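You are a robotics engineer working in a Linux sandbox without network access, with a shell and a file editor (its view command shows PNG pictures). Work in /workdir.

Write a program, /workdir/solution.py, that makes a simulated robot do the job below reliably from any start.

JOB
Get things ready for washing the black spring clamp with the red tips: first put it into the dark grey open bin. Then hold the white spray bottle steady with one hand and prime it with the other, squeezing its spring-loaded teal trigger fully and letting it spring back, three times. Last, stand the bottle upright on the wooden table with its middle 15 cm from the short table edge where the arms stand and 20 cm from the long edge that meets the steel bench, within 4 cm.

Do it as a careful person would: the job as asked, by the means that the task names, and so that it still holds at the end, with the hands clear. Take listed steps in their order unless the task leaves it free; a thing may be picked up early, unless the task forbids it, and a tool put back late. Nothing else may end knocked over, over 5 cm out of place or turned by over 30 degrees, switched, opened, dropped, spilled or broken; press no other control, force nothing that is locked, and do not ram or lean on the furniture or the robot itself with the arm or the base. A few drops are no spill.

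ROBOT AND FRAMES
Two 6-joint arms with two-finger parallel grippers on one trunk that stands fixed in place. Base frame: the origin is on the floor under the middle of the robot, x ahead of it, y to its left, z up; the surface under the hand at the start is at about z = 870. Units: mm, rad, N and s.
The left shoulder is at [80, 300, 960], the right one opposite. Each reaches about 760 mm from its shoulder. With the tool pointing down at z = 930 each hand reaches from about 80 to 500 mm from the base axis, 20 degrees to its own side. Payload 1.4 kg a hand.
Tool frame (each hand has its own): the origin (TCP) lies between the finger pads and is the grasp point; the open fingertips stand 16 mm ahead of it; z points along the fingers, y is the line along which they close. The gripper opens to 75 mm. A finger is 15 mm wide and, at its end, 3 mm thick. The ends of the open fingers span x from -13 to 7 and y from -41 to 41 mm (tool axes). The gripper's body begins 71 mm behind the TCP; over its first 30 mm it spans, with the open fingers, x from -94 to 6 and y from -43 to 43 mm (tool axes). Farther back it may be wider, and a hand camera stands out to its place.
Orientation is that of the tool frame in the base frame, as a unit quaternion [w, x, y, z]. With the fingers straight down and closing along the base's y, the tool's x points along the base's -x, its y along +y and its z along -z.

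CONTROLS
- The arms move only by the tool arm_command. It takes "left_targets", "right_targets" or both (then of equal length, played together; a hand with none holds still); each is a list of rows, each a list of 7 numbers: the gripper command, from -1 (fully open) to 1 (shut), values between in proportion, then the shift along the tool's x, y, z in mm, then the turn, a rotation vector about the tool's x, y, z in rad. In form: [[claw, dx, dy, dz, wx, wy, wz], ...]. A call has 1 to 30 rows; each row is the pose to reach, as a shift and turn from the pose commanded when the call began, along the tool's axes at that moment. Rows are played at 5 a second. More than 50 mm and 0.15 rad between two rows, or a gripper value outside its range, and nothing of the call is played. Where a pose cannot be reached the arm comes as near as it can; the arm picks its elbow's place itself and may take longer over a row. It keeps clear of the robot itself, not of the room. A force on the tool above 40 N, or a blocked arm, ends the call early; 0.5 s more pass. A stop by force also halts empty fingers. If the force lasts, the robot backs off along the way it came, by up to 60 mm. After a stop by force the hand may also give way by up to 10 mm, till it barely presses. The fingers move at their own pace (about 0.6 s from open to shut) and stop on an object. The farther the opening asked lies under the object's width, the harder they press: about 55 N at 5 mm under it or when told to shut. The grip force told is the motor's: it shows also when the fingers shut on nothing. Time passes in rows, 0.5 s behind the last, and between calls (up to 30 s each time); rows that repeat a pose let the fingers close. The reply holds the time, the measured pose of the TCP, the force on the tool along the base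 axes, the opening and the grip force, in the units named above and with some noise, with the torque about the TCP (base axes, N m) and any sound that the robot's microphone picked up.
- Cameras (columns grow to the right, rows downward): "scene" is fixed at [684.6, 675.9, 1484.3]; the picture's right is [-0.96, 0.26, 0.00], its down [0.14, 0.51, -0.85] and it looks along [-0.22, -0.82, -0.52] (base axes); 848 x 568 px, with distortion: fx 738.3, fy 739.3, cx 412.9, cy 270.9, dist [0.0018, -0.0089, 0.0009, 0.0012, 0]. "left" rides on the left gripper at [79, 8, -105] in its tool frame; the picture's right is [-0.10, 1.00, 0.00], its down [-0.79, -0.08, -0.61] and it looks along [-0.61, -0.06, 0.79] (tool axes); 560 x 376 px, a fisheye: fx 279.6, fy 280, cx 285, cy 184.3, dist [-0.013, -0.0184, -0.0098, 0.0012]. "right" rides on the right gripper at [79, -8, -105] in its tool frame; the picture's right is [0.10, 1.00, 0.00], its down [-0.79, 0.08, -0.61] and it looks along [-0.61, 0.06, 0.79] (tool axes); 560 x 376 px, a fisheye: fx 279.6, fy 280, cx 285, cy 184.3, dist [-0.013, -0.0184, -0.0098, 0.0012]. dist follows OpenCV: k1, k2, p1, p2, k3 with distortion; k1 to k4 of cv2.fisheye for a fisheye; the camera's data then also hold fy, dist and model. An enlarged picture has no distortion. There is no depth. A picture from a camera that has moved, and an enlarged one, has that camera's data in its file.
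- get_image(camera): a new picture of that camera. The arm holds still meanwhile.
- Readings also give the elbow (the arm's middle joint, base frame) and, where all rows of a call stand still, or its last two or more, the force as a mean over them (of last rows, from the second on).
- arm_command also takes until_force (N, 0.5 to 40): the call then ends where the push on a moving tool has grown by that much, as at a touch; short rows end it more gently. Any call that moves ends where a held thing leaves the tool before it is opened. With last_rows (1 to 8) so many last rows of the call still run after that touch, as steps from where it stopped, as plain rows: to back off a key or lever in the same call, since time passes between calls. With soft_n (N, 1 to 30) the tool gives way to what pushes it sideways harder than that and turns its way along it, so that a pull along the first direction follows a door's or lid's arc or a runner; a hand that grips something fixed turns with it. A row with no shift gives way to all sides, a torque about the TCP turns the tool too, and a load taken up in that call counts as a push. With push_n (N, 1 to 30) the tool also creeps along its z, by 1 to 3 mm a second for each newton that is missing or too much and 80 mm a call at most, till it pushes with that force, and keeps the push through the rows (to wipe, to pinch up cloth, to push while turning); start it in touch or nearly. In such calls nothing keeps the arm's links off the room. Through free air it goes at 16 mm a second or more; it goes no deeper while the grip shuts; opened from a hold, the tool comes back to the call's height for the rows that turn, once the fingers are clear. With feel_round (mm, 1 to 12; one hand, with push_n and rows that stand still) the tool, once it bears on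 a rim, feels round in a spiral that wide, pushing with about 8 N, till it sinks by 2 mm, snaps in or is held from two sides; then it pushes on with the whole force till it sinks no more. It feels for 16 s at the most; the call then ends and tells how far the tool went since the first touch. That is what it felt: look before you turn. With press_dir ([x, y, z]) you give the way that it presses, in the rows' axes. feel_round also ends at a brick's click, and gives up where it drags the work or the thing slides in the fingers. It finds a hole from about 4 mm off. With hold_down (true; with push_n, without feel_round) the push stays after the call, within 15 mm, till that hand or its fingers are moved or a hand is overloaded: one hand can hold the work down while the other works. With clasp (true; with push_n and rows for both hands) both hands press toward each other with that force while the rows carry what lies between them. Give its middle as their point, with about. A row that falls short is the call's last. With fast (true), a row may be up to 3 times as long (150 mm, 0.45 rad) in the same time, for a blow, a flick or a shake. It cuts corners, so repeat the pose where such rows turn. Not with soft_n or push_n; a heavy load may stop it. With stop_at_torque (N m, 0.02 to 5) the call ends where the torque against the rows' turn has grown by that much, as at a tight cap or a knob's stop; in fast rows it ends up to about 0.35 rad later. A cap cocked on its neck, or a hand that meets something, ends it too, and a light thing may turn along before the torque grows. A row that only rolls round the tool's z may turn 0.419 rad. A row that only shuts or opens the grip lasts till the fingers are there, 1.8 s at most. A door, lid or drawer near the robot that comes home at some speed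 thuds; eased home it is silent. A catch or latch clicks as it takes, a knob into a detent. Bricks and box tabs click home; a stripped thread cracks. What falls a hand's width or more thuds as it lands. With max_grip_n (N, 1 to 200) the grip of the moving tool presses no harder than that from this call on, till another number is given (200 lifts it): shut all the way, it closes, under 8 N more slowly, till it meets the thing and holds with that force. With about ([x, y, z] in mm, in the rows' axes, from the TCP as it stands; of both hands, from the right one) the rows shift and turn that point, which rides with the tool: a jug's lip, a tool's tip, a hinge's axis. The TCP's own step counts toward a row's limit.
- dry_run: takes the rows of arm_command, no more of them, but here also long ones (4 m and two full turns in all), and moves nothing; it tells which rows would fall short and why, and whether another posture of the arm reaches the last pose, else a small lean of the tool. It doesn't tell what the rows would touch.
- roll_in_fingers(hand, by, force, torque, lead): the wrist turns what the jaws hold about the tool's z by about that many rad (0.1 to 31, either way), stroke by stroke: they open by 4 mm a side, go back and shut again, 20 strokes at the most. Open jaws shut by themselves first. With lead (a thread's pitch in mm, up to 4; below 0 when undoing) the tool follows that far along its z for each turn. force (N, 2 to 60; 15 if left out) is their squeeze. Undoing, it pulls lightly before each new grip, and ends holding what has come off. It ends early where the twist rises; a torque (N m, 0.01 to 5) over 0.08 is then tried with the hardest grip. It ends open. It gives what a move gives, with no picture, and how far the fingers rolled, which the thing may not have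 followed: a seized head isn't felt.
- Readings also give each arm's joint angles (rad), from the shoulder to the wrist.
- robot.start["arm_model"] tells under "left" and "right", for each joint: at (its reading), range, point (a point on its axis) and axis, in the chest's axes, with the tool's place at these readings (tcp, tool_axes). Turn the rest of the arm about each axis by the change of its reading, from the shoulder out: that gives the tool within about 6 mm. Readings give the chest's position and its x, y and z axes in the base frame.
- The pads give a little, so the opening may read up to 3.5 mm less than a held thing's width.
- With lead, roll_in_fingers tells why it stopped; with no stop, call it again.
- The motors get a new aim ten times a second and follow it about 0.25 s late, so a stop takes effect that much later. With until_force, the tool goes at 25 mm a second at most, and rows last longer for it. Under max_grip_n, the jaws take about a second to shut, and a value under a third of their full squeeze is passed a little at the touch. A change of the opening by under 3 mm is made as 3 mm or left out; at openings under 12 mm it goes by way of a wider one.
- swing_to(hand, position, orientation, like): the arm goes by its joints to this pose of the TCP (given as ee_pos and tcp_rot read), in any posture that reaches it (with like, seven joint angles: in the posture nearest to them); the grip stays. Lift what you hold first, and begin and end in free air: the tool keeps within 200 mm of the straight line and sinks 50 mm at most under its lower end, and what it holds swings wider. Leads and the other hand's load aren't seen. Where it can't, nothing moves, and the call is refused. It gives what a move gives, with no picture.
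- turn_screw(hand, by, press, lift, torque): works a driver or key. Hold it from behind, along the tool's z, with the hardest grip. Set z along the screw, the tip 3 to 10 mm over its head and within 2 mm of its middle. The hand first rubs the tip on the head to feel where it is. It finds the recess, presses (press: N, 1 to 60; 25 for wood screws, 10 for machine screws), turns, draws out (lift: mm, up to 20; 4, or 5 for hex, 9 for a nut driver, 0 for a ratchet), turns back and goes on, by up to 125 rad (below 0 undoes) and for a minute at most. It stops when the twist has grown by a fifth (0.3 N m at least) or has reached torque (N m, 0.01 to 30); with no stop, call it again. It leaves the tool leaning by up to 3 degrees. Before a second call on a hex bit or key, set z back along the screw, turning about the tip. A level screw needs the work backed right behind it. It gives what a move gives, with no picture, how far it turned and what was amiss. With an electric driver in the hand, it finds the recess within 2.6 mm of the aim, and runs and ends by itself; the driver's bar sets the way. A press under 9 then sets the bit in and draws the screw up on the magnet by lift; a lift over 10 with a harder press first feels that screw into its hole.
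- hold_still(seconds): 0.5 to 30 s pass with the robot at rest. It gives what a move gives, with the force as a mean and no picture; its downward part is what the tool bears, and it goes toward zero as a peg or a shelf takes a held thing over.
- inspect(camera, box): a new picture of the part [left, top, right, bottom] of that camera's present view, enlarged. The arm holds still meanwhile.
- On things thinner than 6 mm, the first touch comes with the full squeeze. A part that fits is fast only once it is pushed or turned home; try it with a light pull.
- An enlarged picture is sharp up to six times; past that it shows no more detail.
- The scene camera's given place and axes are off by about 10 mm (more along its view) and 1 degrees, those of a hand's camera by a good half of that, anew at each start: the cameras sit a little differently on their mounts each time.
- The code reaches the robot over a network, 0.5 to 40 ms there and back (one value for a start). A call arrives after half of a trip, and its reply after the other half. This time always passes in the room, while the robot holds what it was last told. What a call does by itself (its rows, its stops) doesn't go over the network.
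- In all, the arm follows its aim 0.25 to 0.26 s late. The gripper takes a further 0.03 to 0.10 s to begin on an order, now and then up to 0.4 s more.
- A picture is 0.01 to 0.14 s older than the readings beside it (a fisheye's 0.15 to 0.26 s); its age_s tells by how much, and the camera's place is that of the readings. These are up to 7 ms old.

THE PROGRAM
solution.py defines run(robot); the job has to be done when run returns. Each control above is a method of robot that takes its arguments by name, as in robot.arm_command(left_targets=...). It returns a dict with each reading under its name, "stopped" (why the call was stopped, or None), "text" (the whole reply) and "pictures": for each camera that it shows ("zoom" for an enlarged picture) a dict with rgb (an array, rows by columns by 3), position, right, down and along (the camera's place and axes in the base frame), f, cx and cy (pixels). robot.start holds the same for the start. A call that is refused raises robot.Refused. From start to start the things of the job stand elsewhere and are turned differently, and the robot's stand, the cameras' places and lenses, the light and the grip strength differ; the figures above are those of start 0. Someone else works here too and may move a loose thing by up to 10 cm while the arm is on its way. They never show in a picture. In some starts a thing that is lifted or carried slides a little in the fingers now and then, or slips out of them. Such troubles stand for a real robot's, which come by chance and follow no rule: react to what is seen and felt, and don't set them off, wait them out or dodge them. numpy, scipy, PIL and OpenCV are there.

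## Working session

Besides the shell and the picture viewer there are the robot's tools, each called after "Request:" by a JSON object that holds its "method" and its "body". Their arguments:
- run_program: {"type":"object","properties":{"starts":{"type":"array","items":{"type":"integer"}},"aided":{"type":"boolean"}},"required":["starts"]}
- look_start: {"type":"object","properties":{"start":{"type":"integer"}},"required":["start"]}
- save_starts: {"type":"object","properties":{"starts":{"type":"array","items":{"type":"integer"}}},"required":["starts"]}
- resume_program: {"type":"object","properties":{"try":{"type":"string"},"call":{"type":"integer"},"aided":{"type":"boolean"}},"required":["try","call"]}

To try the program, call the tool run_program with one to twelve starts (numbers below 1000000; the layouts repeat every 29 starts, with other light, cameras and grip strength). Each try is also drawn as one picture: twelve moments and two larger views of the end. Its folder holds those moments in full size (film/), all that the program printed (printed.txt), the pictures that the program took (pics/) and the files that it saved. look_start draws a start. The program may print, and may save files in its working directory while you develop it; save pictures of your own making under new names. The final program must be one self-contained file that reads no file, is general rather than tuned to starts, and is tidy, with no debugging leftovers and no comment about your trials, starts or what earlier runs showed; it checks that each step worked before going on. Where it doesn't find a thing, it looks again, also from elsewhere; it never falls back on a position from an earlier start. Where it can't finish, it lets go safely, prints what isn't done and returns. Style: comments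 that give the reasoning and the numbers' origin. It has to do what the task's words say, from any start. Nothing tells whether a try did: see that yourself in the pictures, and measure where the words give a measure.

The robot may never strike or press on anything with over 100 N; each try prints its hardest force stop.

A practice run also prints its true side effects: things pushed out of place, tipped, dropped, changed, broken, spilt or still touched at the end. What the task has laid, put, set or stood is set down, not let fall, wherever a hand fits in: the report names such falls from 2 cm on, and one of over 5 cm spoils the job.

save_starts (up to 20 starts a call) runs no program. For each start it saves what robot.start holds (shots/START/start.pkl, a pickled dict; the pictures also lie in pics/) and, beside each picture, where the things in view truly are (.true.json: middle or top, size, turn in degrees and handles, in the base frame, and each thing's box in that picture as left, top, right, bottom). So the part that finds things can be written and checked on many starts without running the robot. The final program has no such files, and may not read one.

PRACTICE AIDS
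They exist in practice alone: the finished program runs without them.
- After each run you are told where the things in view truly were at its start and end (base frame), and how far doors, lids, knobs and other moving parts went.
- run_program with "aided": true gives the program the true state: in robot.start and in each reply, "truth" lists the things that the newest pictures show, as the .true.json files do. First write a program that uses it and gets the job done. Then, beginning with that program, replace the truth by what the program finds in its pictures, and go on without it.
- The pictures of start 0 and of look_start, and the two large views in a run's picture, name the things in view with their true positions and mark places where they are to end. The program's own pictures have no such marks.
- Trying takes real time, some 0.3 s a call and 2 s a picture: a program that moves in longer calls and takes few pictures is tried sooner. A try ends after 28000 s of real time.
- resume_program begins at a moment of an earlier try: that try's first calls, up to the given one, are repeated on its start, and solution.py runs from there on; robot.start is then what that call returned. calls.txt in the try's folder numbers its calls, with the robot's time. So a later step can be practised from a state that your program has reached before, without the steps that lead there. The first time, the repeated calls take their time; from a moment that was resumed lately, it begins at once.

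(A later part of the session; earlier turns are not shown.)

View /tmp/m0.png

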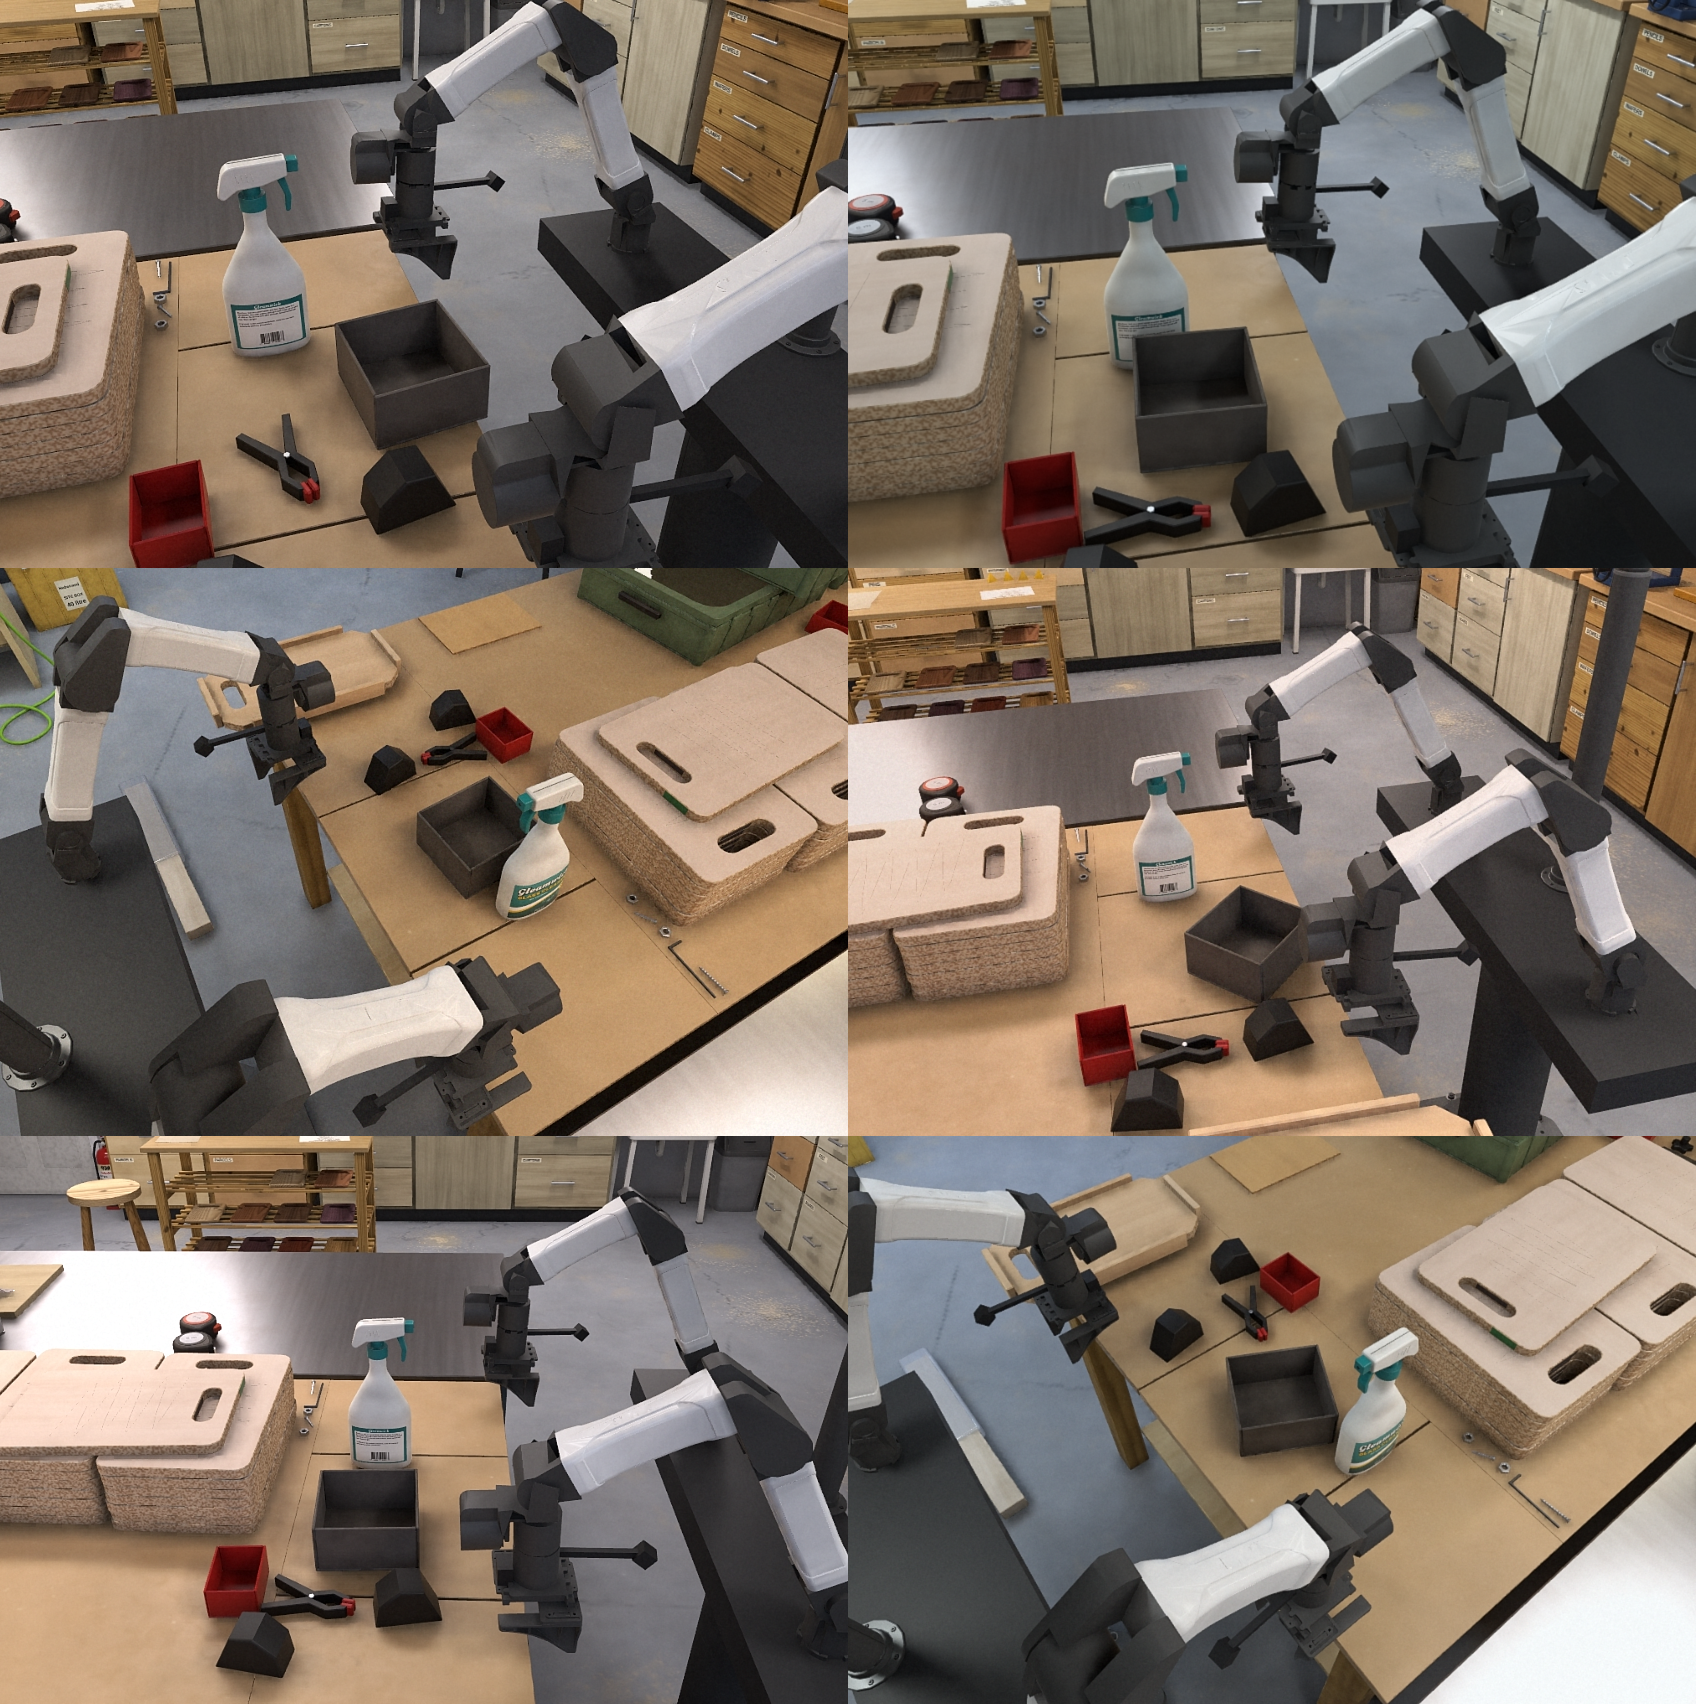

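```bash
cd /workdir; python3 -c "
from PIL import Image
im=Image.new('RGB',(1696,1136))
for i,s in enumerate([14,9,26,22]):
    im.paste(Image.open(f'/workdir/shots/{s}/pics/000_scene.png'),((i%2)*848,(i//2)*568))
im.save(f'/tmp/m.png')
"
python3 -c "
import json,pickle
names={}
for s in range(40):
    for c in ['left','right','scene']:
        t=json.load(open(f'shots/{s}/pics/000_{c}.true.json'))['things']
        tab=[x for x in json.load(open(f'shots/{s}/pics/000_scene.true.json'))['things'] if x['name']=='work table'][0]['centre']
        for x in t:
            if x['name'] in ('spring clamp','parts bin'): continue
            k=(x['name'],x['centre'][0]-tab[0]+1550,x['centre'][1]-tab[1]+540,x['centre'][2],str(x.get('size')),x.get('yaw'))
            names.setdefault(k,set()).add(s)
for k,v in sorted(names.items()):
    if k[1]<900 and -200<k[2]<1200: print(k,len(v))
for s in range(0,40,4):
    d=pickle.load(open(f'shots/{s}/start.pkl','rb'))
    print(d['left_ee_pos'],d['left_tcp_rot'],d['right_ee_pos'],d['right_tcp_rot'],d['chest position'],d['scene']['f'] if 'scene' in d else d['pictures']['scene']['f'])
"
```

```text
('hex key', 369.0, 64.0, 872.0, '[26.0, 92.0, 4.0]', 0.0) 28
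('hex nut', 367.0, 200.0, 874.0, '[19.0, 16.0, 8.0]', 0.0) 34
('hex nut', 370.0, 130.0, 874.0, '[19.0, 16.0, 8.0]', 20.0) 34
('hold-down block', 110.0, 565.0, 900.0, '[90.0, 50.0, 60.0]', 10.0) 2
('hold-down block', 110.0, 583.0, 900.0, '[90.0, 50.0, 60.0]', 10.0) 1
('hold-down block', 110.0, 585.0, 900.0, '[90.0, 50.0, 60.0]', 10.0) 1
('hold-down block', 110.0, 586.0, 900.0, '[90.0, 50.0, 60.0]', 10.0) 1
('hold-down block', 110.0, 588.0, 900.0, '[90.0, 50.0, 60.0]', 10.0) 1
('hold-down block', 110.0, 595.0, 900.0, '[90.0, 50.0, 60.0]', 10.0) 2
('hold-down block', 110.0, 650.0, 900.0, '[90.0, 50.0, 60.0]', 10.0) 2
('hold-down block', 110.0, 661.0, 900.0, '[90.0, 50.0, 60.0]', 10.0) 1
('hold-down block', 110.0, 662.0, 900.0, '[90.0, 50.0, 60.0]', 10.0) 1
('hold-down block', 110.0, 663.0, 900.0, '[90.0, 50.0, 60.0]', 10.0) 1
('hold-down block', 110.0, 669.0, 900.0, '[90.0, 50.0, 60.0]', 10.0) 3
('hold-down block', 110.0, 670.0, 900.0, '[90.0, 50.0, 60.0]', 10.0) 1
('hold-down block', 110.0, 672.0, 900.0, '[90.0, 50.0, 60.0]', 10.0) 1
('hold-down block', 110.0, 673.0, 900.0, '[90.0, 50.0, 60.0]', 10.0) 1
('hold-down block', 110.0, 675.0, 900.0, '[90.0, 50.0, 60.0]', 10.0) 2
('hold-down block', 110.0, 679.0, 900.0, '[90.0, 50.0, 60.0]', 10.0) 1
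('hold-down block', 119.0, 586.0, 900.0, '[90.0, 50.0, 60.0]', 10.0) 2
('hold-down block', 139.0, 625.0, 900.0, '[90.0, 50.0, 60.0]', 10.0) 2
('hold-down block', 144.0, 625.0, 900.0, '[90.0, 50.0, 60.0]', 10.0) 1
('hold-down block', 156.0, 625.0, 900.0, '[90.0, 50.0, 60.0]', 10.0) 1
('hold-down block', 158.0, 625.0, 900.0, '[90.0, 50.0, 60.0]', 10.0) 3
('hold-down block', 160.0, 625.0, 900.0, '[90.0, 50.0, 60.0]', 10.0) 2
('hold-down block', 166.0, 625.0, 900.0, '[90.0, 50.0, 60.0]', 10.0) 2
('hold-down block', 168.0, 625.0, 900.0, '[90.0, 50.0, 60.0]', 10.0) 2
('hold-down block', 170.0, 625.0, 900.0, '[90.0, 50.0, 60.0]', 10.0) 1
('hold-down block', 183.0, 625.0, 900.0, '[90.0, 50.0, 60.0]', 10.0) 1
('hold-down block', 195.0, 625.0, 900.0, '[90.0, 50.0, 60.0]', 10.0) 1
('hold-down block', 300.0, 650.0, 900.0, '[90.0, 50.0, 60.0]', 170.0) 2
('hold-down block', 300.0, 666.0, 900.0, '[90.0, 50.0, 60.0]', 170.0) 2
('hold-down block', 300.0, 668.0, 900.0, '[90.0, 50.0, 60.0]', 170.0) 1
('hold-down block', 300.0, 670.0, 900.0, '[90.0, 50.0, 60.0]', 170.0) 1
('hold-down block', 300.0, 671.0, 900.0, '[90.0, 50.0, 60.0]', 170.0) 1
('hold-down block', 300.0, 680.0, 900.0, '[90.0, 50.0, 60.0]', 170.0) 2
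('hold-down block', 300.0, 735.0, 900.0, '[90.0, 50.0, 60.0]', 170.0) 2
('hold-down block', 300.0, 746.0, 900.0, '[90.0, 50.0, 60.0]', 170.0) 1
('hold-down block', 300.0, 747.0, 900.0, '[90.0, 50.0, 60.0]', 170.0) 1
('hold-down block', 300.0, 748.0, 900.0, '[90.0, 50.0, 60.0]', 170.0) 1
('hold-down block', 300.0, 754.0, 900.0, '[90.0, 50.0, 60.0]', 170.0) 3
('hold-down block', 300.0, 755.0, 900.0, '[90.0, 50.0, 60.0]', 170.0) 1
('hold-down block', 300.0, 757.0, 900.0, '[90.0, 50.0, 60.0]', 170.0) 1
('hold-down block', 300.0, 758.0, 900.0, '[90.0, 50.0, 60.0]', 170.0) 1
('hold-down block', 300.0, 760.0, 900.0, '[90.0, 50.0, 60.0]', 170.0) 2
('hold-down block', 300.0, 764.0, 900.0, '[90.0, 50.0, 60.0]', 170.0) 1
('hold-down block', 329.0, 710.0, 900.0, '[90.0, 50.0, 60.0]', 170.0) 2
('hold-down block', 334.0, 710.0, 900.0, '[90.0, 50.0, 60.0]', 170.0) 1
('hold-down block', 346.0, 710.0, 900.0, '[90.0, 50.0, 60.0]', 170.0) 1
('hold-down block', 348.0, 710.0, 900.0, '[90.0, 50.0, 60.0]', 170.0) 3
('hold-down block', 350.0, 710.0, 900.0, '[90.0, 50.0, 60.0]', 170.0) 2
('hold-down block', 356.0, 710.0, 900.0, '[90.0, 50.0, 60.0]', 170.0) 2
('hold-down block', 358.0, 710.0, 900.0, '[90.0, 50.0, 60.0]', 170.0) 2
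('hold-down block', 360.0, 710.0, 900.0, '[90.0, 50.0, 60.0]', 170.0) 1
('hold-down block', 373.0, 710.0, 900.0, '[90.0, 50.0, 60.0]', 170.0) 1
('hold-down block', 385.0, 710.0, 900.0, '[90.0, 50.0, 60.0]', 170.0) 1
('parts tub', 345.0, 540.0, 895.0, '[70.0, 90.0, 50.0]', 3.0) 2
('parts tub', 345.0, 556.0, 895.0, '[70.0, 90.0, 50.0]', 3.0) 2
('parts tub', 345.0, 558.0, 895.0, '[70.0, 90.0, 50.0]', 3.0) 1
('parts tub', 345.0, 561.0, 895.0, '[70.0, 90.0, 50.0]', 3.0) 1
('parts tub', 345.0, 570.0, 895.0, '[70.0, 90.0, 50.0]', 3.0) 2
('parts tub', 345.0, 625.0, 895.0, '[70.0, 90.0, 50.0]', 3.0) 2
('parts tub', 345.0, 636.0, 895.0, '[70.0, 90.0, 50.0]', 3.0) 1
('parts tub', 345.0, 637.0, 895.0, '[70.0, 90.0, 50.0]', 3.0) 1
('parts tub', 345.0, 638.0, 895.0, '[70.0, 90.0, 50.0]', 3.0) 1
('parts tub', 345.0, 644.0, 895.0, '[70.0, 90.0, 50.0]', 3.0) 1
('parts tub', 345.0, 645.0, 895.0, '[70.0, 90.0, 50.0]', 3.0) 1
('parts tub', 345.0, 647.0, 895.0, '[70.0, 90.0, 50.0]', 3.0) 1
('parts tub', 345.0, 648.0, 895.0, '[70.0, 90.0, 50.0]', 3.0) 1
('parts tub', 345.0, 650.0, 895.0, '[70.0, 90.0, 50.0]', 3.0) 2
('parts tub', 345.0, 654.0, 895.0, '[70.0, 90.0, 50.0]', 3.0) 1
('parts tub', 374.0, 600.0, 895.0, '[70.0, 90.0, 50.0]', 3.0) 2
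('parts tub', 395.0, 600.0, 895.0, '[70.0, 90.0, 50.0]', 3.0) 2
('routing jig', 120.0, 955.0, 895.0, '[408.0, 234.0, 50.0]', -2.0) 39
('spray bottle', 218.0, 280.0, 1005.0, '[111.0, 58.0, 270.0]', 0.0) 40
('spray bottle trigger', 181.0, 280.0, 1095.0, 'None', None) 40
('wood screw', 362.0, 165.0, 873.0, '[9.0, 35.0, 8.0]', 30.0) 33
('wood screw', 375.0, 40.0, 873.0, '[9.0, 50.0, 8.0]', 4.0) 25
[398.4, 301.6, 885.3] [0.003, 0.002, 1.0, 0.003] [393.5, -302.7, 884.1] [-0.008, -0.001, 1.0, -0.004] [-0.1, 0.1, 960.0] 738.3
[398.9, 299.8, 884.8] [0.004, 0.005, 1.0, 0.003] [396.9, -298.6, 884.2] [-0.001, -0.003, 1.0, 0.004] [0.1, 0.0, 960.0] 787.1
[397.6, 299.5, 885.2] [0.002, 0.004, 1.0, 0.002] [397.9, -301.4, 884.5] [0.002, 0.0, 1.0, 0.002] [-0.1, -0.1, 960.0] 787.1
[398.4, 301.3, 884.9] [0.003, -0.001, 1.0, -0.004] [398.0, -302.2, 884.2] [0.002, 0.0, 1.0, -0.001] [-0.0, 0.1, 960.0] 787.1
[398.1, 299.2, 885.3] [0.002, 0.004, 1.0, 0.002] [396.8, -302.8, 884.2] [0.0, 0.001, 1.0, -0.002] [-0.2, 0.1, 960.0] 787.1
[399.7, 300.2, 885.7] [0.006, 0.0, 1.0, -0.004] [397.9, -300.8, 884.5] [0.002, 0.0, 1.0, 0.003] [-0.1, -0.1, 960.0] 787.1
[396.9, 300.9, 885.9] [0.001, 0.0, 1.0, -0.003] [399.0, -297.1, 884.7] [0.004, -0.005, 1.0, 0.004] [-0.0, -0.1, 960.0] 608.2
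[397.1, 299.9, 885.7] [0.002, 0.005, 1.0, 0.003] [398.3, -297.3, 884.4] [0.002, -0.004, 1.0, 0.004] [-0.0, -0.0, 960.0] 563.6
[397.2, 299.7, 885.7] [0.001, 0.004, 1.0, 0.003] [397.8, -297.4, 884.0] [0.002, -0.004, 1.0, 0.003] [0.0, -0.1, 960.0] 585.0
[396.8, 299.3, 886.9] [0.001, 0.004, 1.0, 0.003] [398.1, -300.4, 885.5] [0.003, -0.003, 1.0, -0.003] [-0.1, -0.1, 960.0] 576.6
```

View /tmp/m.png

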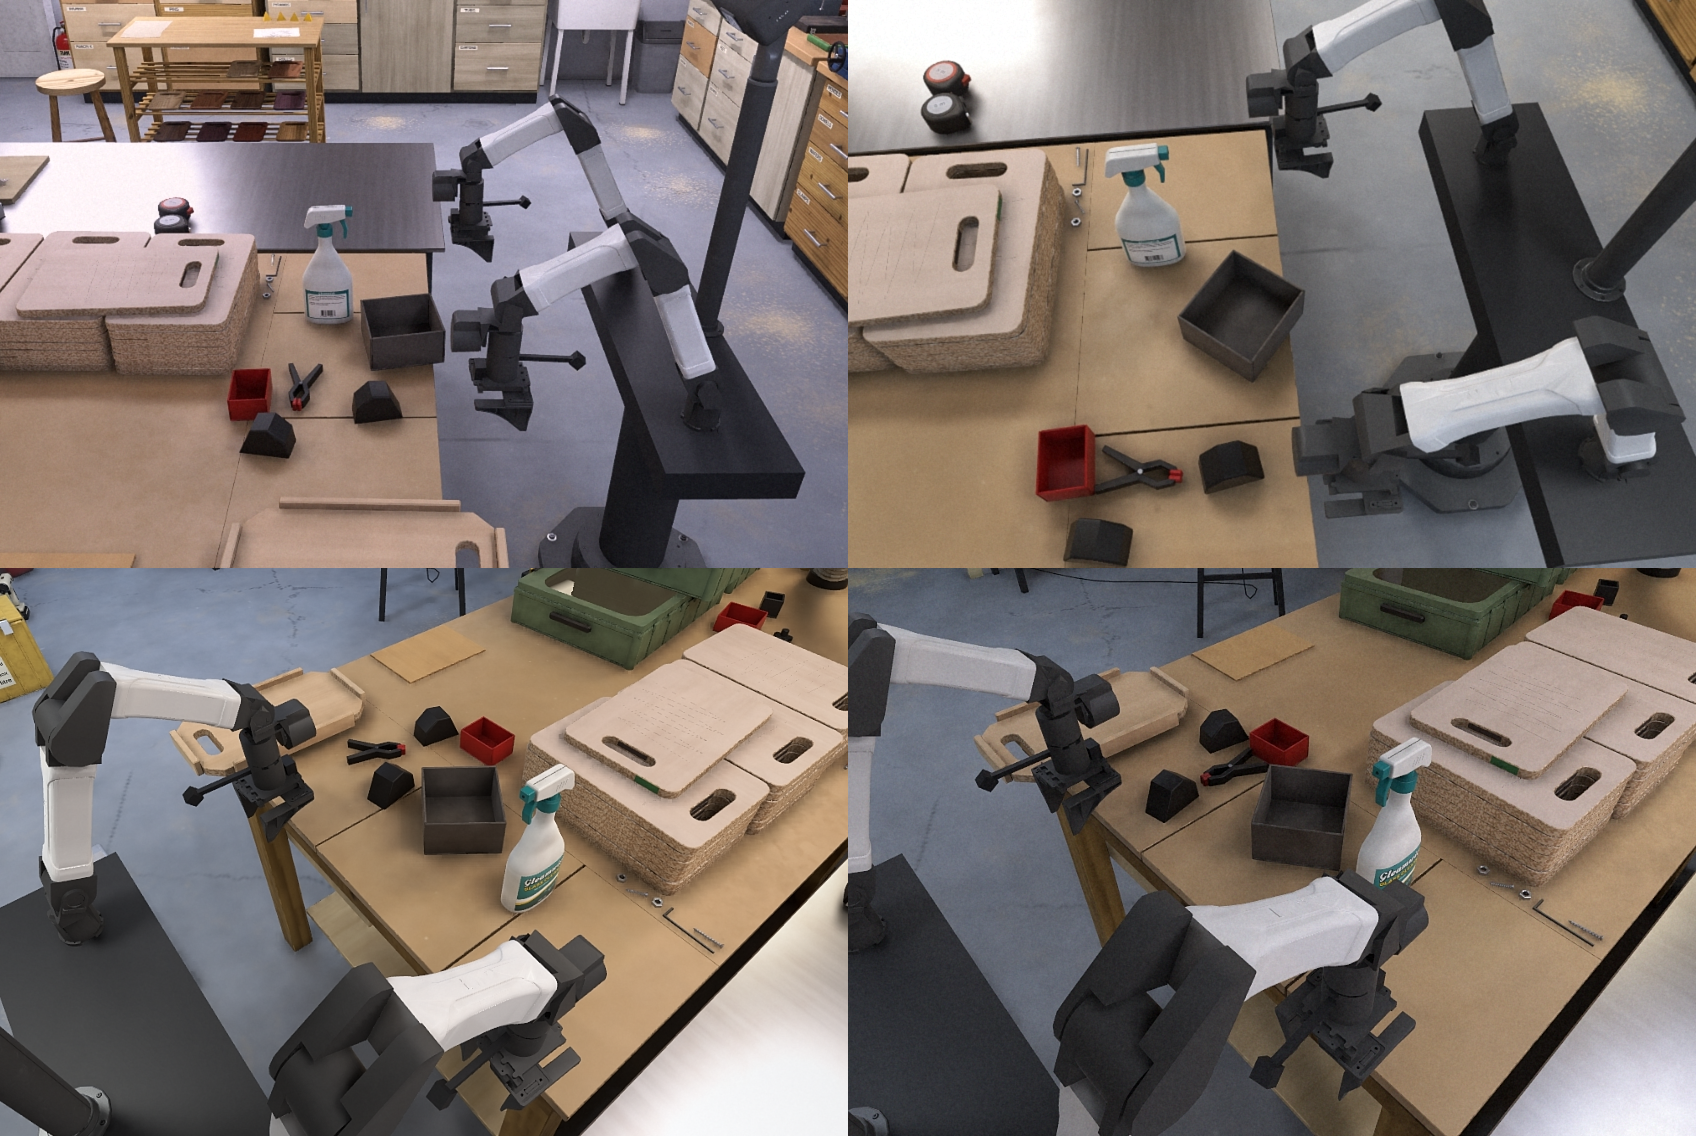

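```bash
mkdir -p /workdir/dev; cd /workdir
cat > solution.py <<'E'
import numpy as np
def run(robot):
    print([a for a in dir(robot) if not a.startswith('_')])
    T={t['name']:t for t in robot.start['truth']} if isinstance(robot.start['truth'],list) else robot.start['truth']
    print(type(robot.start['truth']), list(T)[:20])
    for box in ([205,140,325,230],[180,140,350,370],[225,400,335,515],[330,80,530,290],[325,290,500,455]):
        r=robot.inspect(camera='scene',box=box)
        p=r['pictures']['zoom']
        print({k:(v.shape if k=='rgb' else v) for k,v in p.items()})
    print(r['text'])
    print(r.keys())
    r=robot.inspect(camera='left',box=[140,130,420,320])
    p=r['pictures']['zoom']
    print({k:(v.shape if k=='rgb' else v) for k,v in p.items()})
    r=robot.dry_run(left_targets=[[-1,-300,0,0,0,0,0]])
    print(r)
    r=robot.arm_command(left_targets=[[-1,0,0,-40*i,0,0,0] for i in range(1,4)])
    print(r['text'], r.keys(), r['pictures'].keys())
E
```

```text
(no output)
```

Request:
{"method": "run_program", "body": {"starts": [0], "aided": true}}

```text
start 0: the program ran to its end; ended at 1 s after 8 calls; force stops 0; side effects: none; picture: runs/003_start0/film.png
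truly, at the start (base frame, mm): spring clamp middle [675.0, 61.0, 879.0], turned 20.0 degrees; parts bin middle [515.0, -19.0, 910.0], turned 97.0 degrees; spray bottle middle [668.0, -170.0, 1005.0], turned 0.0 degrees; spray bottle trigger middle [631.0, -170.0, 1095.0], turned to -0.0 degrees (shut 0.0, open 20.0); work table middle [2000.0, 90.0, 435.0], turned 0.0 degrees; hold-down block middle [560.0, 145.0, 900.0], turned 10.0 degrees; routing jig middle [570.0, 505.0, 895.0], turned -2.0 degrees; hold-down block middle [750.0, 230.0, 900.0], turned 170.0 degrees; wood screw middle [812.0, -285.0, 873.0], turned 30.0 degrees; hex key middle [819.0, -386.0, 872.0], turned 0.0 degrees; hex nut middle [820.0, -320.0, 874.0], turned 20.0 degrees; hex nut middle [817.0, -250.0, 874.0], turned 0.0 degrees; parts tub middle [795.0, 120.0, 895.0], turned 3.0 degrees; wood screw middle [825.0, -410.0, 873.0], turned 4.0 degrees
truly, at the end (base frame, mm): spring clamp middle [675.0, 61.0, 879.0], turned 20.0 degrees; parts bin middle [515.0, -19.0, 910.0], turned 97.0 degrees; spray bottle middle [668.0, -170.0, 1005.0], turned 0.0 degrees; spray bottle trigger middle [631.0, -170.0, 1095.0], turned to -0.0 degrees (shut 0.0, open 20.0); work table middle [2000.0, 90.0, 435.0], turned 0.0 degrees; hold-down block middle [560.0, 145.0, 900.0], turned 10.0 degrees; routing jig middle [570.0, 505.0, 895.0], turned -2.0 degrees; hold-down block middle [750.0, 230.0, 900.0], turned 170.0 degrees; wood screw middle [812.0, -285.0, 873.0], turned 30.0 degrees; hex key middle [819.0, -386.0, 872.0], turned 0.0 degrees; hex nut middle [820.0, -320.0, 874.0], turned 20.0 degrees; hex nut middle [817.0, -250.0, 874.0], turned 0.0 degrees; wood screw middle [825.0, -410.0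, 873.0], turned 4.0 degrees
truly, parts that move: spray bottle trigger turns from 0 (shut) to 20 (open) degrees: -0 at the start, -0 to -0 on the way, -0 at the end
'tilt': 0, 'foot_top_z': [0.0, 870.0]}, {'name': 'hold-down block', 'centre': [560.0, 145.0, 900.0], 'size': [90.0, 50.0, 60.0], 'yaw': 10.0, 'tilt': 0, 'foot_top_z': [870.0, 930.0]}, {'name': 'routing jig', 'centre': [570.0, 505.0, 895.0], 'size': [408.0, 234.0, 50.0], 'yaw': -2.0, 'tilt': 0, 'foot_top_z': [870.0, 920.0]}, {'name': 'hold-down block', 'centre': [750.0, 230.0, 900.0], 'size': [90.0, 50.0, 60.0], 'yaw': 170.0, 'tilt': 0, 'foot_top_z': [870.0, 930.0]}, {'name': 'wood screw', 'centre': [812.0, -285.0, 873.0], 'size': [9.0, 35.0, 8.0], 'yaw': 30.0, 'tilt': 3, 'foot_top_z': [868.0, 878.0]}, {'name': 'hex key', 'centre': [819.0, -386.0, 872.0], 'size': [26.0, 92.0, 4.0], 'yaw': 0.0, 'tilt': 0, 'foot_top_z': [870.0, 874.0]}, {'name': 'hex nut', 'centre': [820.0, -320.0, 874.0], 'size': [19.0, 16.0, 8.0], 'yaw': 20.0, 'tilt': 0, 'foot_top_z': [870.0, 878.0]}, {'name': 'hex nut', 'centre': [817.0, -250.0, 874.0], 'size': [19.0, 16.0, 8.0], 'yaw': 0.0, 'tilt': 0, 'foot_top_z': [870.0, 878.0]}, {'name': 'parts tub', 'centre': [795.0, 120.0, 895.0], 'size': [70.0, 90.0, 50.0], 'yaw': 3.0, 'tilt': 0, 'foot_top_z': [870.0, 920.0]}, {'name': 'wood screw', 'centre': [825.0, -410.0, 873.0], 'size': [9.0, 50.0, 8.0], 'yaw': 4.0, 'tilt': 2, 'foot_top_z': [868.0, 878.0]}], 'pictures': {}}
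time_s: 1.3
left_ee_pos: [396.9, 301.3, 1003.4]
left_tcp_rot: [0.003, 0.002, 1.0, 0.003]
left_force: [-3.3, 0.2, -3.6]
left_wrist_torque: [-0.02, -0.06, -0.01]
left_width: 75.0
left_grip_force: 0.2
left_joint angles: [0.0, 0.436, 0.0, 1.199, 1.503, 1.578, -0.002]
left_elbow: [190.8, 300.0, 1199.1]
right_ee_pos: [393.5, -302.8, 884.1]
right_tcp_rot: [-0.008, 0.0, 1.0, -0.004]
right_force: [-0.2, -0.4, 0.1]
right_wrist_torque: [-0.03, -0.01, -0.04]
right_width: 75.0
right_grip_force: 0.1
right_joint angles: [-0.003, 0.469, 0.0, 1.63, 1.058, 1.578, -0.005]
right_elbow: [199.1, -300.8, 1195.0]
left joints allow a turn about the tool's z of: [2.094, -2.094]
chest position: [-0.1, 0.1, 960.0]
chest axes: [[1.0, 0.0, 0.0], [0.0, 1.0, 0.0], [0.0, 0.0, 1.0]] dict_keys(['stopped', 'text', 'time_s', 'left_ee_pos', 'left_tcp_rot', 'left_force', 'left_wrist_torque', 'left_width', 'left_grip_force', 'left_joint angles', 'left_elbow', 'right_ee_pos', 'right_tcp_rot', 'right_force', 'right_wrist_torque', 'right_width', 'right_grip_force', 'right_joint angles', 'right_elbow', "left joints allow a turn about the tool's z of", 'chest position', 'chest axes', 'truth', 'pictures']) dict_keys([])
```

```bash
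cd /workdir; ls -R runs/003_start0; cat runs/003_start0/calls.txt; cut -c1-700 runs/003_start0/printed.txt | head -50
```

```text
runs/003_start0:
calls.txt
film
film.png
pics
printed.txt
solution.py

runs/003_start0/film:
00_0s.png
01_0s.png
02_0s.png
03_0s.png
04_0s.png
05_0s.png
06_1s.png
07_1s.png
08_1s.png
09_1s.png
10_1s.png
11_1s.png

runs/003_start0/pics:
000_left.json
000_left.png
000_right.json
000_right.png
000_scene.json
000_scene.png
001_zoom.json
001_zoom.png
002_zoom.json
002_zoom.png
003_zoom.json
003_zoom.png
004_zoom.json
004_zoom.png
005_zoom.json
005_zoom.png
006_zoom.json
006_zoom.png
1 0.1 s inspect
2 0.1 s inspect
3 0.1 s inspect
4 0.1 s inspect
5 0.2 s inspect
6 0.2 s inspect
7 0.2 s dry_run
8 1.3 s arm_command
['Refused', 'start']
<class 'list'> ['spring clamp', 'parts bin', 'spray bottle', 'spray bottle trigger', 'work table', 'hold-down block', 'routing jig', 'wood screw', 'hex key', 'hex nut', 'parts tub']
{'position': array([ 684.6,  675.9, 1484.3]), 'right': array([-0.965 ,  0.2622,  0.    ]), 'down': array([ 0.1373,  0.5054, -0.8519]), 'along': array([-0.2233, -0.8221, -0.5238]), 'f': 4687.8, 'cx': 1364.2, 'cy': 831.0, 'age_s': 0.026, 'rgb': (572, 848, 3)}
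{'position': array([ 684.6,  675.9, 1484.3]), 'right': array([-0.965 ,  0.2622,  0.    ]), 'down': array([ 0.1373,  0.5054, -0.8519]), 'along': array([-0.2233, -0.8221, -0.5238]), 'f': 1836.2, 'cx': 792.2, 'cy': 325.6, 'age_s': 0.046, 'rgb': (572, 848, 3)}
{'position': array([ 684.6,  675.9, 1484.3]), 'right': array([-0.965 ,  0.2622,  0.    ]), 'down': array([ 0.1373,  0.5054, -0.8519]), 'along': array([-0.2233, -0.8221, -0.5238]), 'f': 3679.2, 'cx': 1086.6, 'cy': -642.4, 'age_s': 0.042, 'rgb': (572, 848, 3)}
{'position': array([ 684.6,  675.9, 1484.3]), 'right': array([-0.965 ,  0.2622,  0.    ]), 'down': array([ 0.1373,  0.5054, -0.8519]), 'along': array([-0.2233, -0.8221, -0.5238]), 'f': 2011.2, 'cx': 377.5, 'cy': 519.7, 'age_s': 0.029, 'rgb': (572, 848, 3)}
{'position': array([ 684.6,  675.9, 1484.3]), 'right': array([-0.965 ,  0.2622,  0.    ]), 'down': array([ 0.1373,  0.5054, -0.8519]), 'along': array([-0.2233, -0.8221, -0.5238]), 'f': 2563.0, 'cx': 425.5, 'cy': -66.3, 'age_s': 0.016, 'rgb': (572, 848, 3)}
3.47 times; it has an f, cx and cy of its own
dict_keys(['stopped', 'text', '3.47 times; it has an f, cx and cy of its own', 'truth', 'pictures'])
{'position': array([319. , 307.8, 990.2]), 'right': array([0.0999, 0.9949, 0.0075]), 'down': array([ 0.7822, -0.0831,  0.6176]), 'along': array([ 0.6151, -0.0558, -0.7864]), 'f': 457.2, 'cx': 292.4, 'cy': 193.0, 'age_s': 0.206, 'rgb': (560, 560, 3)}
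{'stopped': None, 'text': 'left hand would fall short: row 1 (row 1: joint 4 at its end (1 is at the shoulder); short by 176.0 mm and 0.0 rad; no clear posture reaches the last pose from here)', 'left hand would fall short': 'row 1 (row 1: joint 4 at its end (1 is at the shoulder); short by 176.0 mm and 0.0 rad; no clear posture reaches the last pose from here)', 'truth': [{'name': 'spring clamp', 'centre': [675.0, 61.0, 879.0], 'size': [66.0, 122.0, 18.0], 'yaw': 20.0, 'tilt': 0, 'foot_top_z': [870.0, 888.0]}, {'name': 'parts bin', 'centre': [515.0, -19.0, 910.0], 'size': [150.0, 140.0, 80.0], 'yaw': 97.0, 'tilt': 0, 'foot_top_z': [870.0, 950.0]}, {'name': 'spray bottle', 'centre': [668.0, 
time_s: 1.3
left_ee_pos: [396.9, 301.3, 1003.4]
left_tcp_rot: [0.003, 0.002, 1.0, 0.003]
left_force: [-3.3, 0.2, -3.6]
left_wrist_torque: [-0.02, -0.06, -0.01]
left_width: 75.0
left_grip_force: 0.2
left_joint angles: [0.0, 0.436, 0.0, 1.199, 1.503, 1.578, -0.002]
left_elbow: [190.8, 300.0, 1199.1]
right_ee_pos: [393.5, -302.8, 884.1]
right_tcp_rot: [-0.008, 0.0, 1.0, -0.004]
right_force: [-0.2, -0.4, 0.1]
right_wrist_torque: [-0.03, -0.01, -0.04]
right_width: 75.0
right_grip_force: 0.1
right_joint angles: [-0.003, 0.469, 0.0, 1.63, 1.058, 1.578, -0.005]
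right_elbow: [199.1, -300.8, 1195.0]
left joints allow a turn about the tool's z of: [2.094, -2.094]
chest position: [-0.1, 0.1, 960.0]
chest axes: [[1.0, 0.0, 0.0], [0.0, 1.0, 0.0], [0.0, 0.0, 1.0]] dict_keys(['stopped', 'text', 'time_s', 'left_ee_pos', 'left_tcp_rot', 'left_force', 'left_wrist_torque', 'left_width', 'left_grip_force', 'left_joint angles', 'left_elbow', 'right_ee_pos', 'right_tcp_rot', 'right_force', 'right_wrist_torque', 'right_width', 'right_grip_force', 'right_joint angles', 'right_elbow', "left joints allow a turn about the tool's z of", 'chest position', 'chest axes', 'truth', 'pictures']) dict_keys([])
```

```bash
cd /workdir; cat > dev/mont.py <<'E'
import sys
from PIL import Image
# usage: mont.py out cols scale files...
out,cols,sc=sys.argv[1],int(sys.argv[2]),float(sys.argv[3])
ims=[Image.open(f).convert('RGB') for f in sys.argv[4:]]
ims=[i.resize((int(i.width*sc),int(i.height*sc)),Image.LANCZOS) for i in ims]
w=max(i.width for i in ims);h=max(i.height for i in ims)
M=Image.new('RGB',(w*cols,h*((len(ims)+cols-1)//cols)))
for k,i in enumerate(ims): M.paste(i,((k%cols)*w,(k//cols)*h))
M.save(out)
E
python3 dev/mont.py /tmp/m.png 2 1 runs/003_start0/pics/00[1-4]_zoom.png
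```

```text
(no output)
```

View /tmp/m.png

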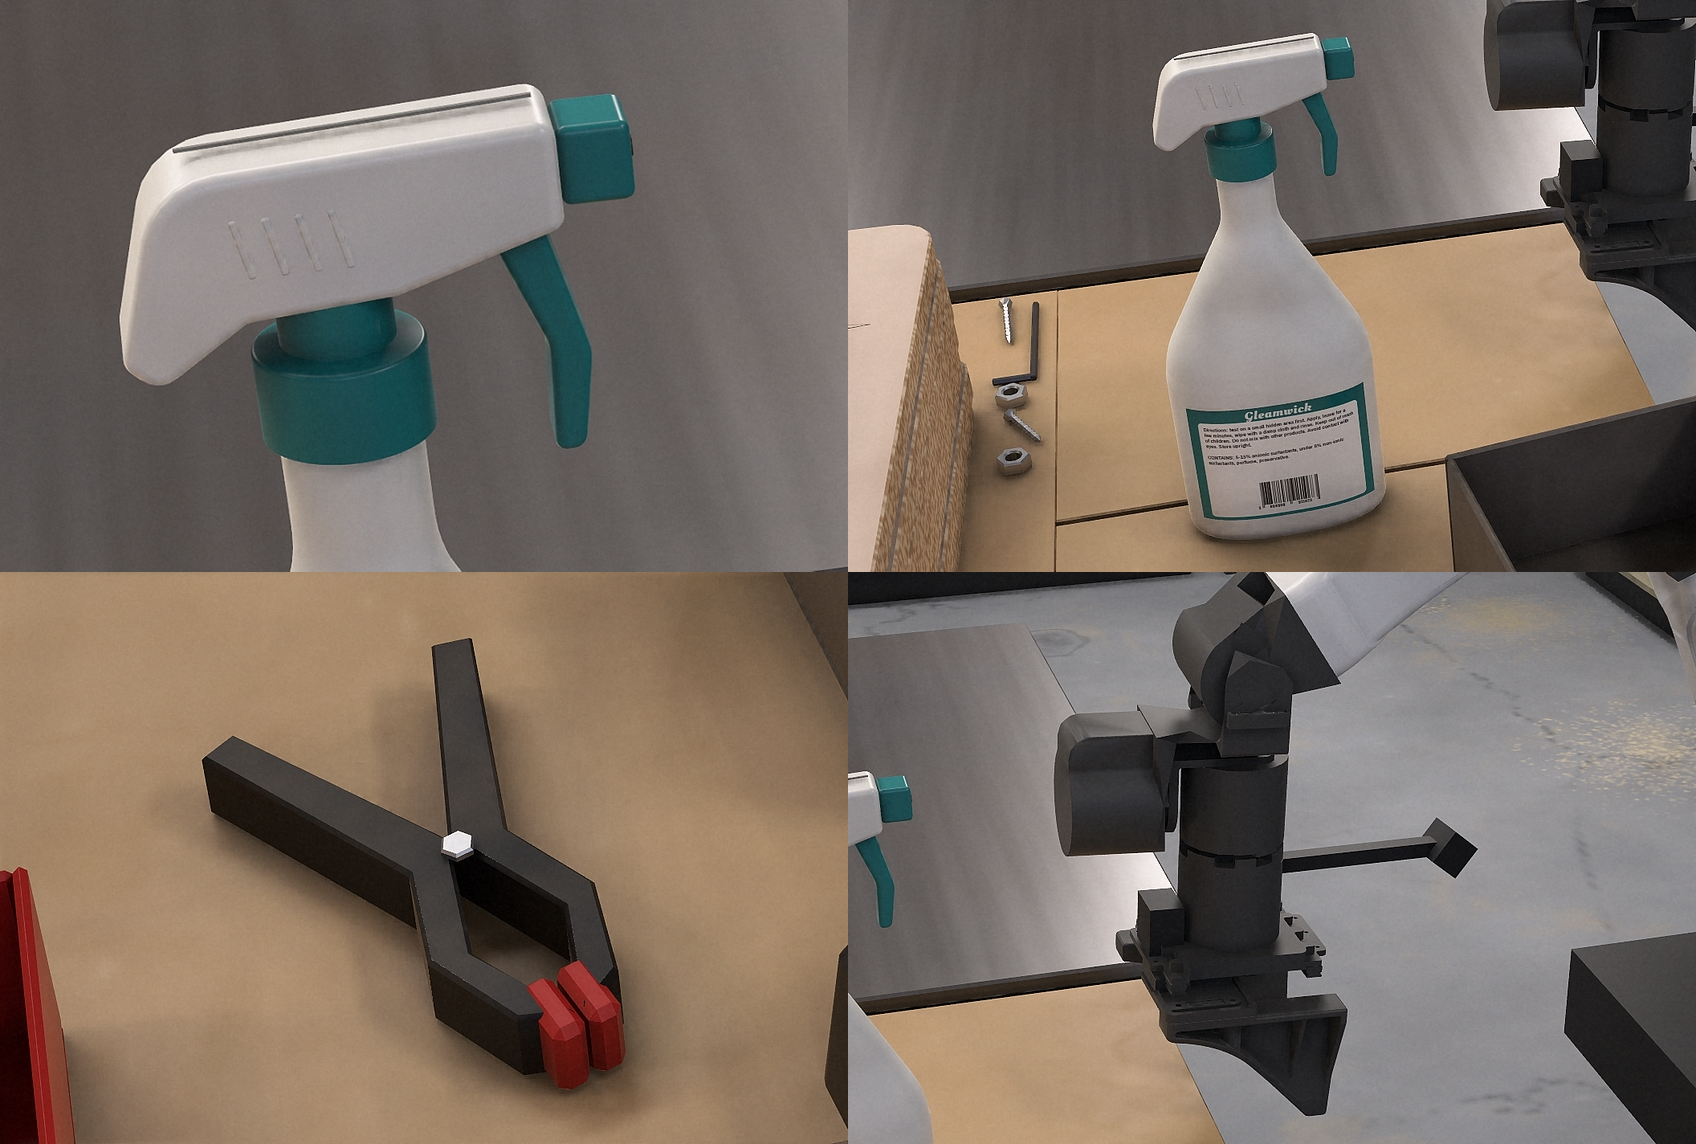

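```bash
cd /workdir; cat > dev/u.py <<'E'
import numpy as np, json, cv2, pickle
from scipy.spatial.transform import Rotation as Rot
np.set_printoptions(precision=2,suppress=True,linewidth=160)
def load(path):
    p=json.load(open(path.replace('.png','.json')))
    for k in ('position','right','down','along'): p[k]=np.array(p[k],float)
    p['rgb']=cv2.imread(path)[:,:,::-1].copy()
    return p
def project(p,X):
    X=np.asarray(X,float)
    R=np.array([p['right'],p['down'],p['along']])
    c=(X-p['position'])@R.T
    fx=p['f'];fy=p.get('fy',fx)
    if p.get('model')=='fisheye':
        r=np.hypot(c[...,0],c[...,1]);th=np.arctan2(r,c[...,2]);k=p['dist']
        t2=th*th;td=th*(1+t2*(k[0]+t2*(k[1]+t2*(k[2]+t2*k[3]))))
        s=td/np.maximum(r,1e-9);x=c[...,0]*s;y=c[...,1]*s
    else:
        x=c[...,0]/c[...,2];y=c[...,1]/c[...,2]
        if 'dist' in p:
            k1,k2,p1,p2,k3=p['dist'];r2=x*x+y*y;s=1+r2*(k1+r2*(k2+r2*k3))
            x,y=x*s+2*p1*x*y+p2*(r2+2*x*x),y*s+p1*(r2+2*y*y)+2*p2*x*y
    return np.stack([fx*x+p['cx'],fy*y+p['cy']],-1)
def rectify(p,o,ex,ey,xr,yr,s=4,grid=10):
    xs=np.arange(xr[0],xr[1],1/s);ys=np.arange(yr[1],yr[0],-1/s)
    X=np.asarray(o,float)+xs[None,:,None]*np.asarray(ex,float)+ys[:,None,None]*np.asarray(ey,float)
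    uv=project(p,X).astype(np.float32)
    im=cv2.remap(p['rgb'],uv[...,0],uv[...,1],cv2.INTER_LINEAR)
    im=(255*(im/255.)**0.7).astype(np.uint8)
    if grid:
        ov=im.copy()
        for x in range(int(np.ceil(xr[0]/grid))*grid,xr[1],grid):
            u=int((x-xr[0])*s);cv2.line(ov,(u,0),(u,im.shape[0]),(255,255,0) if x else (255,0,0),1)
        for y in range(int(np.ceil(yr[0]/grid))*grid,yr[1],grid):
            v=int((yr[1]-y)*s);cv2.line(ov,(0,v),(im.shape[1],v),(255,255,0) if y else (255,0,0),1)
        im=cv2.addWeighted(im,.7,ov,.3,0)
        for x in range(int(np.ceil(xr[0]/grid))*grid,xr[1],grid):
            if x%(2*grid)==0: cv2.putText(im,str(x),(int((x-xr[0])*s)-10,12),0,.4,(0,255,255),1)
        for y in range(int(np.ceil(yr[0]/grid))*grid,yr[1],grid):
            if y%(2*grid)==0: cv2.putText(im,str(y),(2,int((yr[1]-y)*s)+4),0,.4,(0,255,255),1)
    return im
def hcat(ims):
    h=max(i.shape[0] for i in ims)
    return np.hstack([np.pad(i,((0,h-i.shape[0]),(0,4),(0,0))) for i in ims])
def vcat(ims):
    w=max(i.shape[1] for i in ims)
    return np.vstack([np.pad(i,((0,4),(0,w-i.shape[1]),(0,0))) for i in ims])
def save(f,im): cv2.imwrite(f,np.ascontiguousarray(im[:,:,::-1]))
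E
cat > /tmp/a.py <<'E'
import sys;sys.path.insert(0,'/workdir/dev')
from u import *
from scipy.optimize import least_squares
d='/workdir/runs/003_start0/pics/'
S=load(d+'000_scene.png')
# calibrate from small things' true boxes
T=json.load(open('/workdir/shots/0/pics/000_scene.true.json'))['things']
def corners(t):
    s=np.array(t['size'])/2;R=Rot.from_euler('z',t['yaw'],degrees=True).as_matrix()
    return np.array([[a,b,c] for a in(-1,1) for b in(-1,1) for c in(-1,1)])*s@R.T+t['centre']
def mod(p,v):
    q=dict(p);R=Rot.from_rotvec(v[:3]).as_matrix()
    for k in('right','down','along'):q[k]=R@p[k]
    q['position']=p['position']+v[3:];return q
def res(v):
    q=mod(S,v);r=[]
    for t in T:
        if 'box' not in t: continue
        b=np.array(t['box'],float)
        if t['name']=='parts bin':
            uv=project(q,corners(t))+.5;r+=list(np.r_[uv.min(0),uv.max(0)]-b)
        if t['name']=='parts tub':
            uv=project(q,corners(t))+.5;r+=list((np.r_[uv.min(0),uv.max(0)]-b)[:3])
        if t['name']=='hex nut':
            r+=list(project(q,t['centre'])+.5-(b[:2]+b[2:])/2)
    return np.r_[r,v[:3]/.017,v[3:]/10]
o=least_squares(res,np.zeros(6));print(o.x[:3]*57.3,o.x[3:],o.fun)
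Z=[mod(load(d+f'00{i}_zoom.png'),o.x) for i in range(1,5)]
a=rectify(Z[0],[668,-170,870],[-1,0,0],[0,0,1],(-70,80),(170,290),5)
b=rectify(Z[1],[668,-170,870],[-1,0,0],[0,0,1],(-80,80),(-20,290),3)
c,s=np.cos(np.radians(20)),np.sin(np.radians(20))
c=rectify(Z[2],[675,61,886],[c,s,0],[-s,c,0],(-50,50),(-70,70),5)
h=rectify(Z[3],[393.5,-302.7,884.1],[-1,0,0],[0,0,1],(-150,130),(-30,280),3)
save('/tmp/m.png',hcat([a,b,c]));save('/tmp/m2.png',h)
E
python3 /tmp/a.py
```

```text
[ 0.03 -0.6   0.3 ] [  0.08 -15.72  -0.4 ] [-0.05 -0.77 -0.53  1.79 -0.    0.29 -0.04  0.16 -0.02 -1.42  0.5   0.03 -0.62  0.3   0.01 -1.57 -0.04]
```

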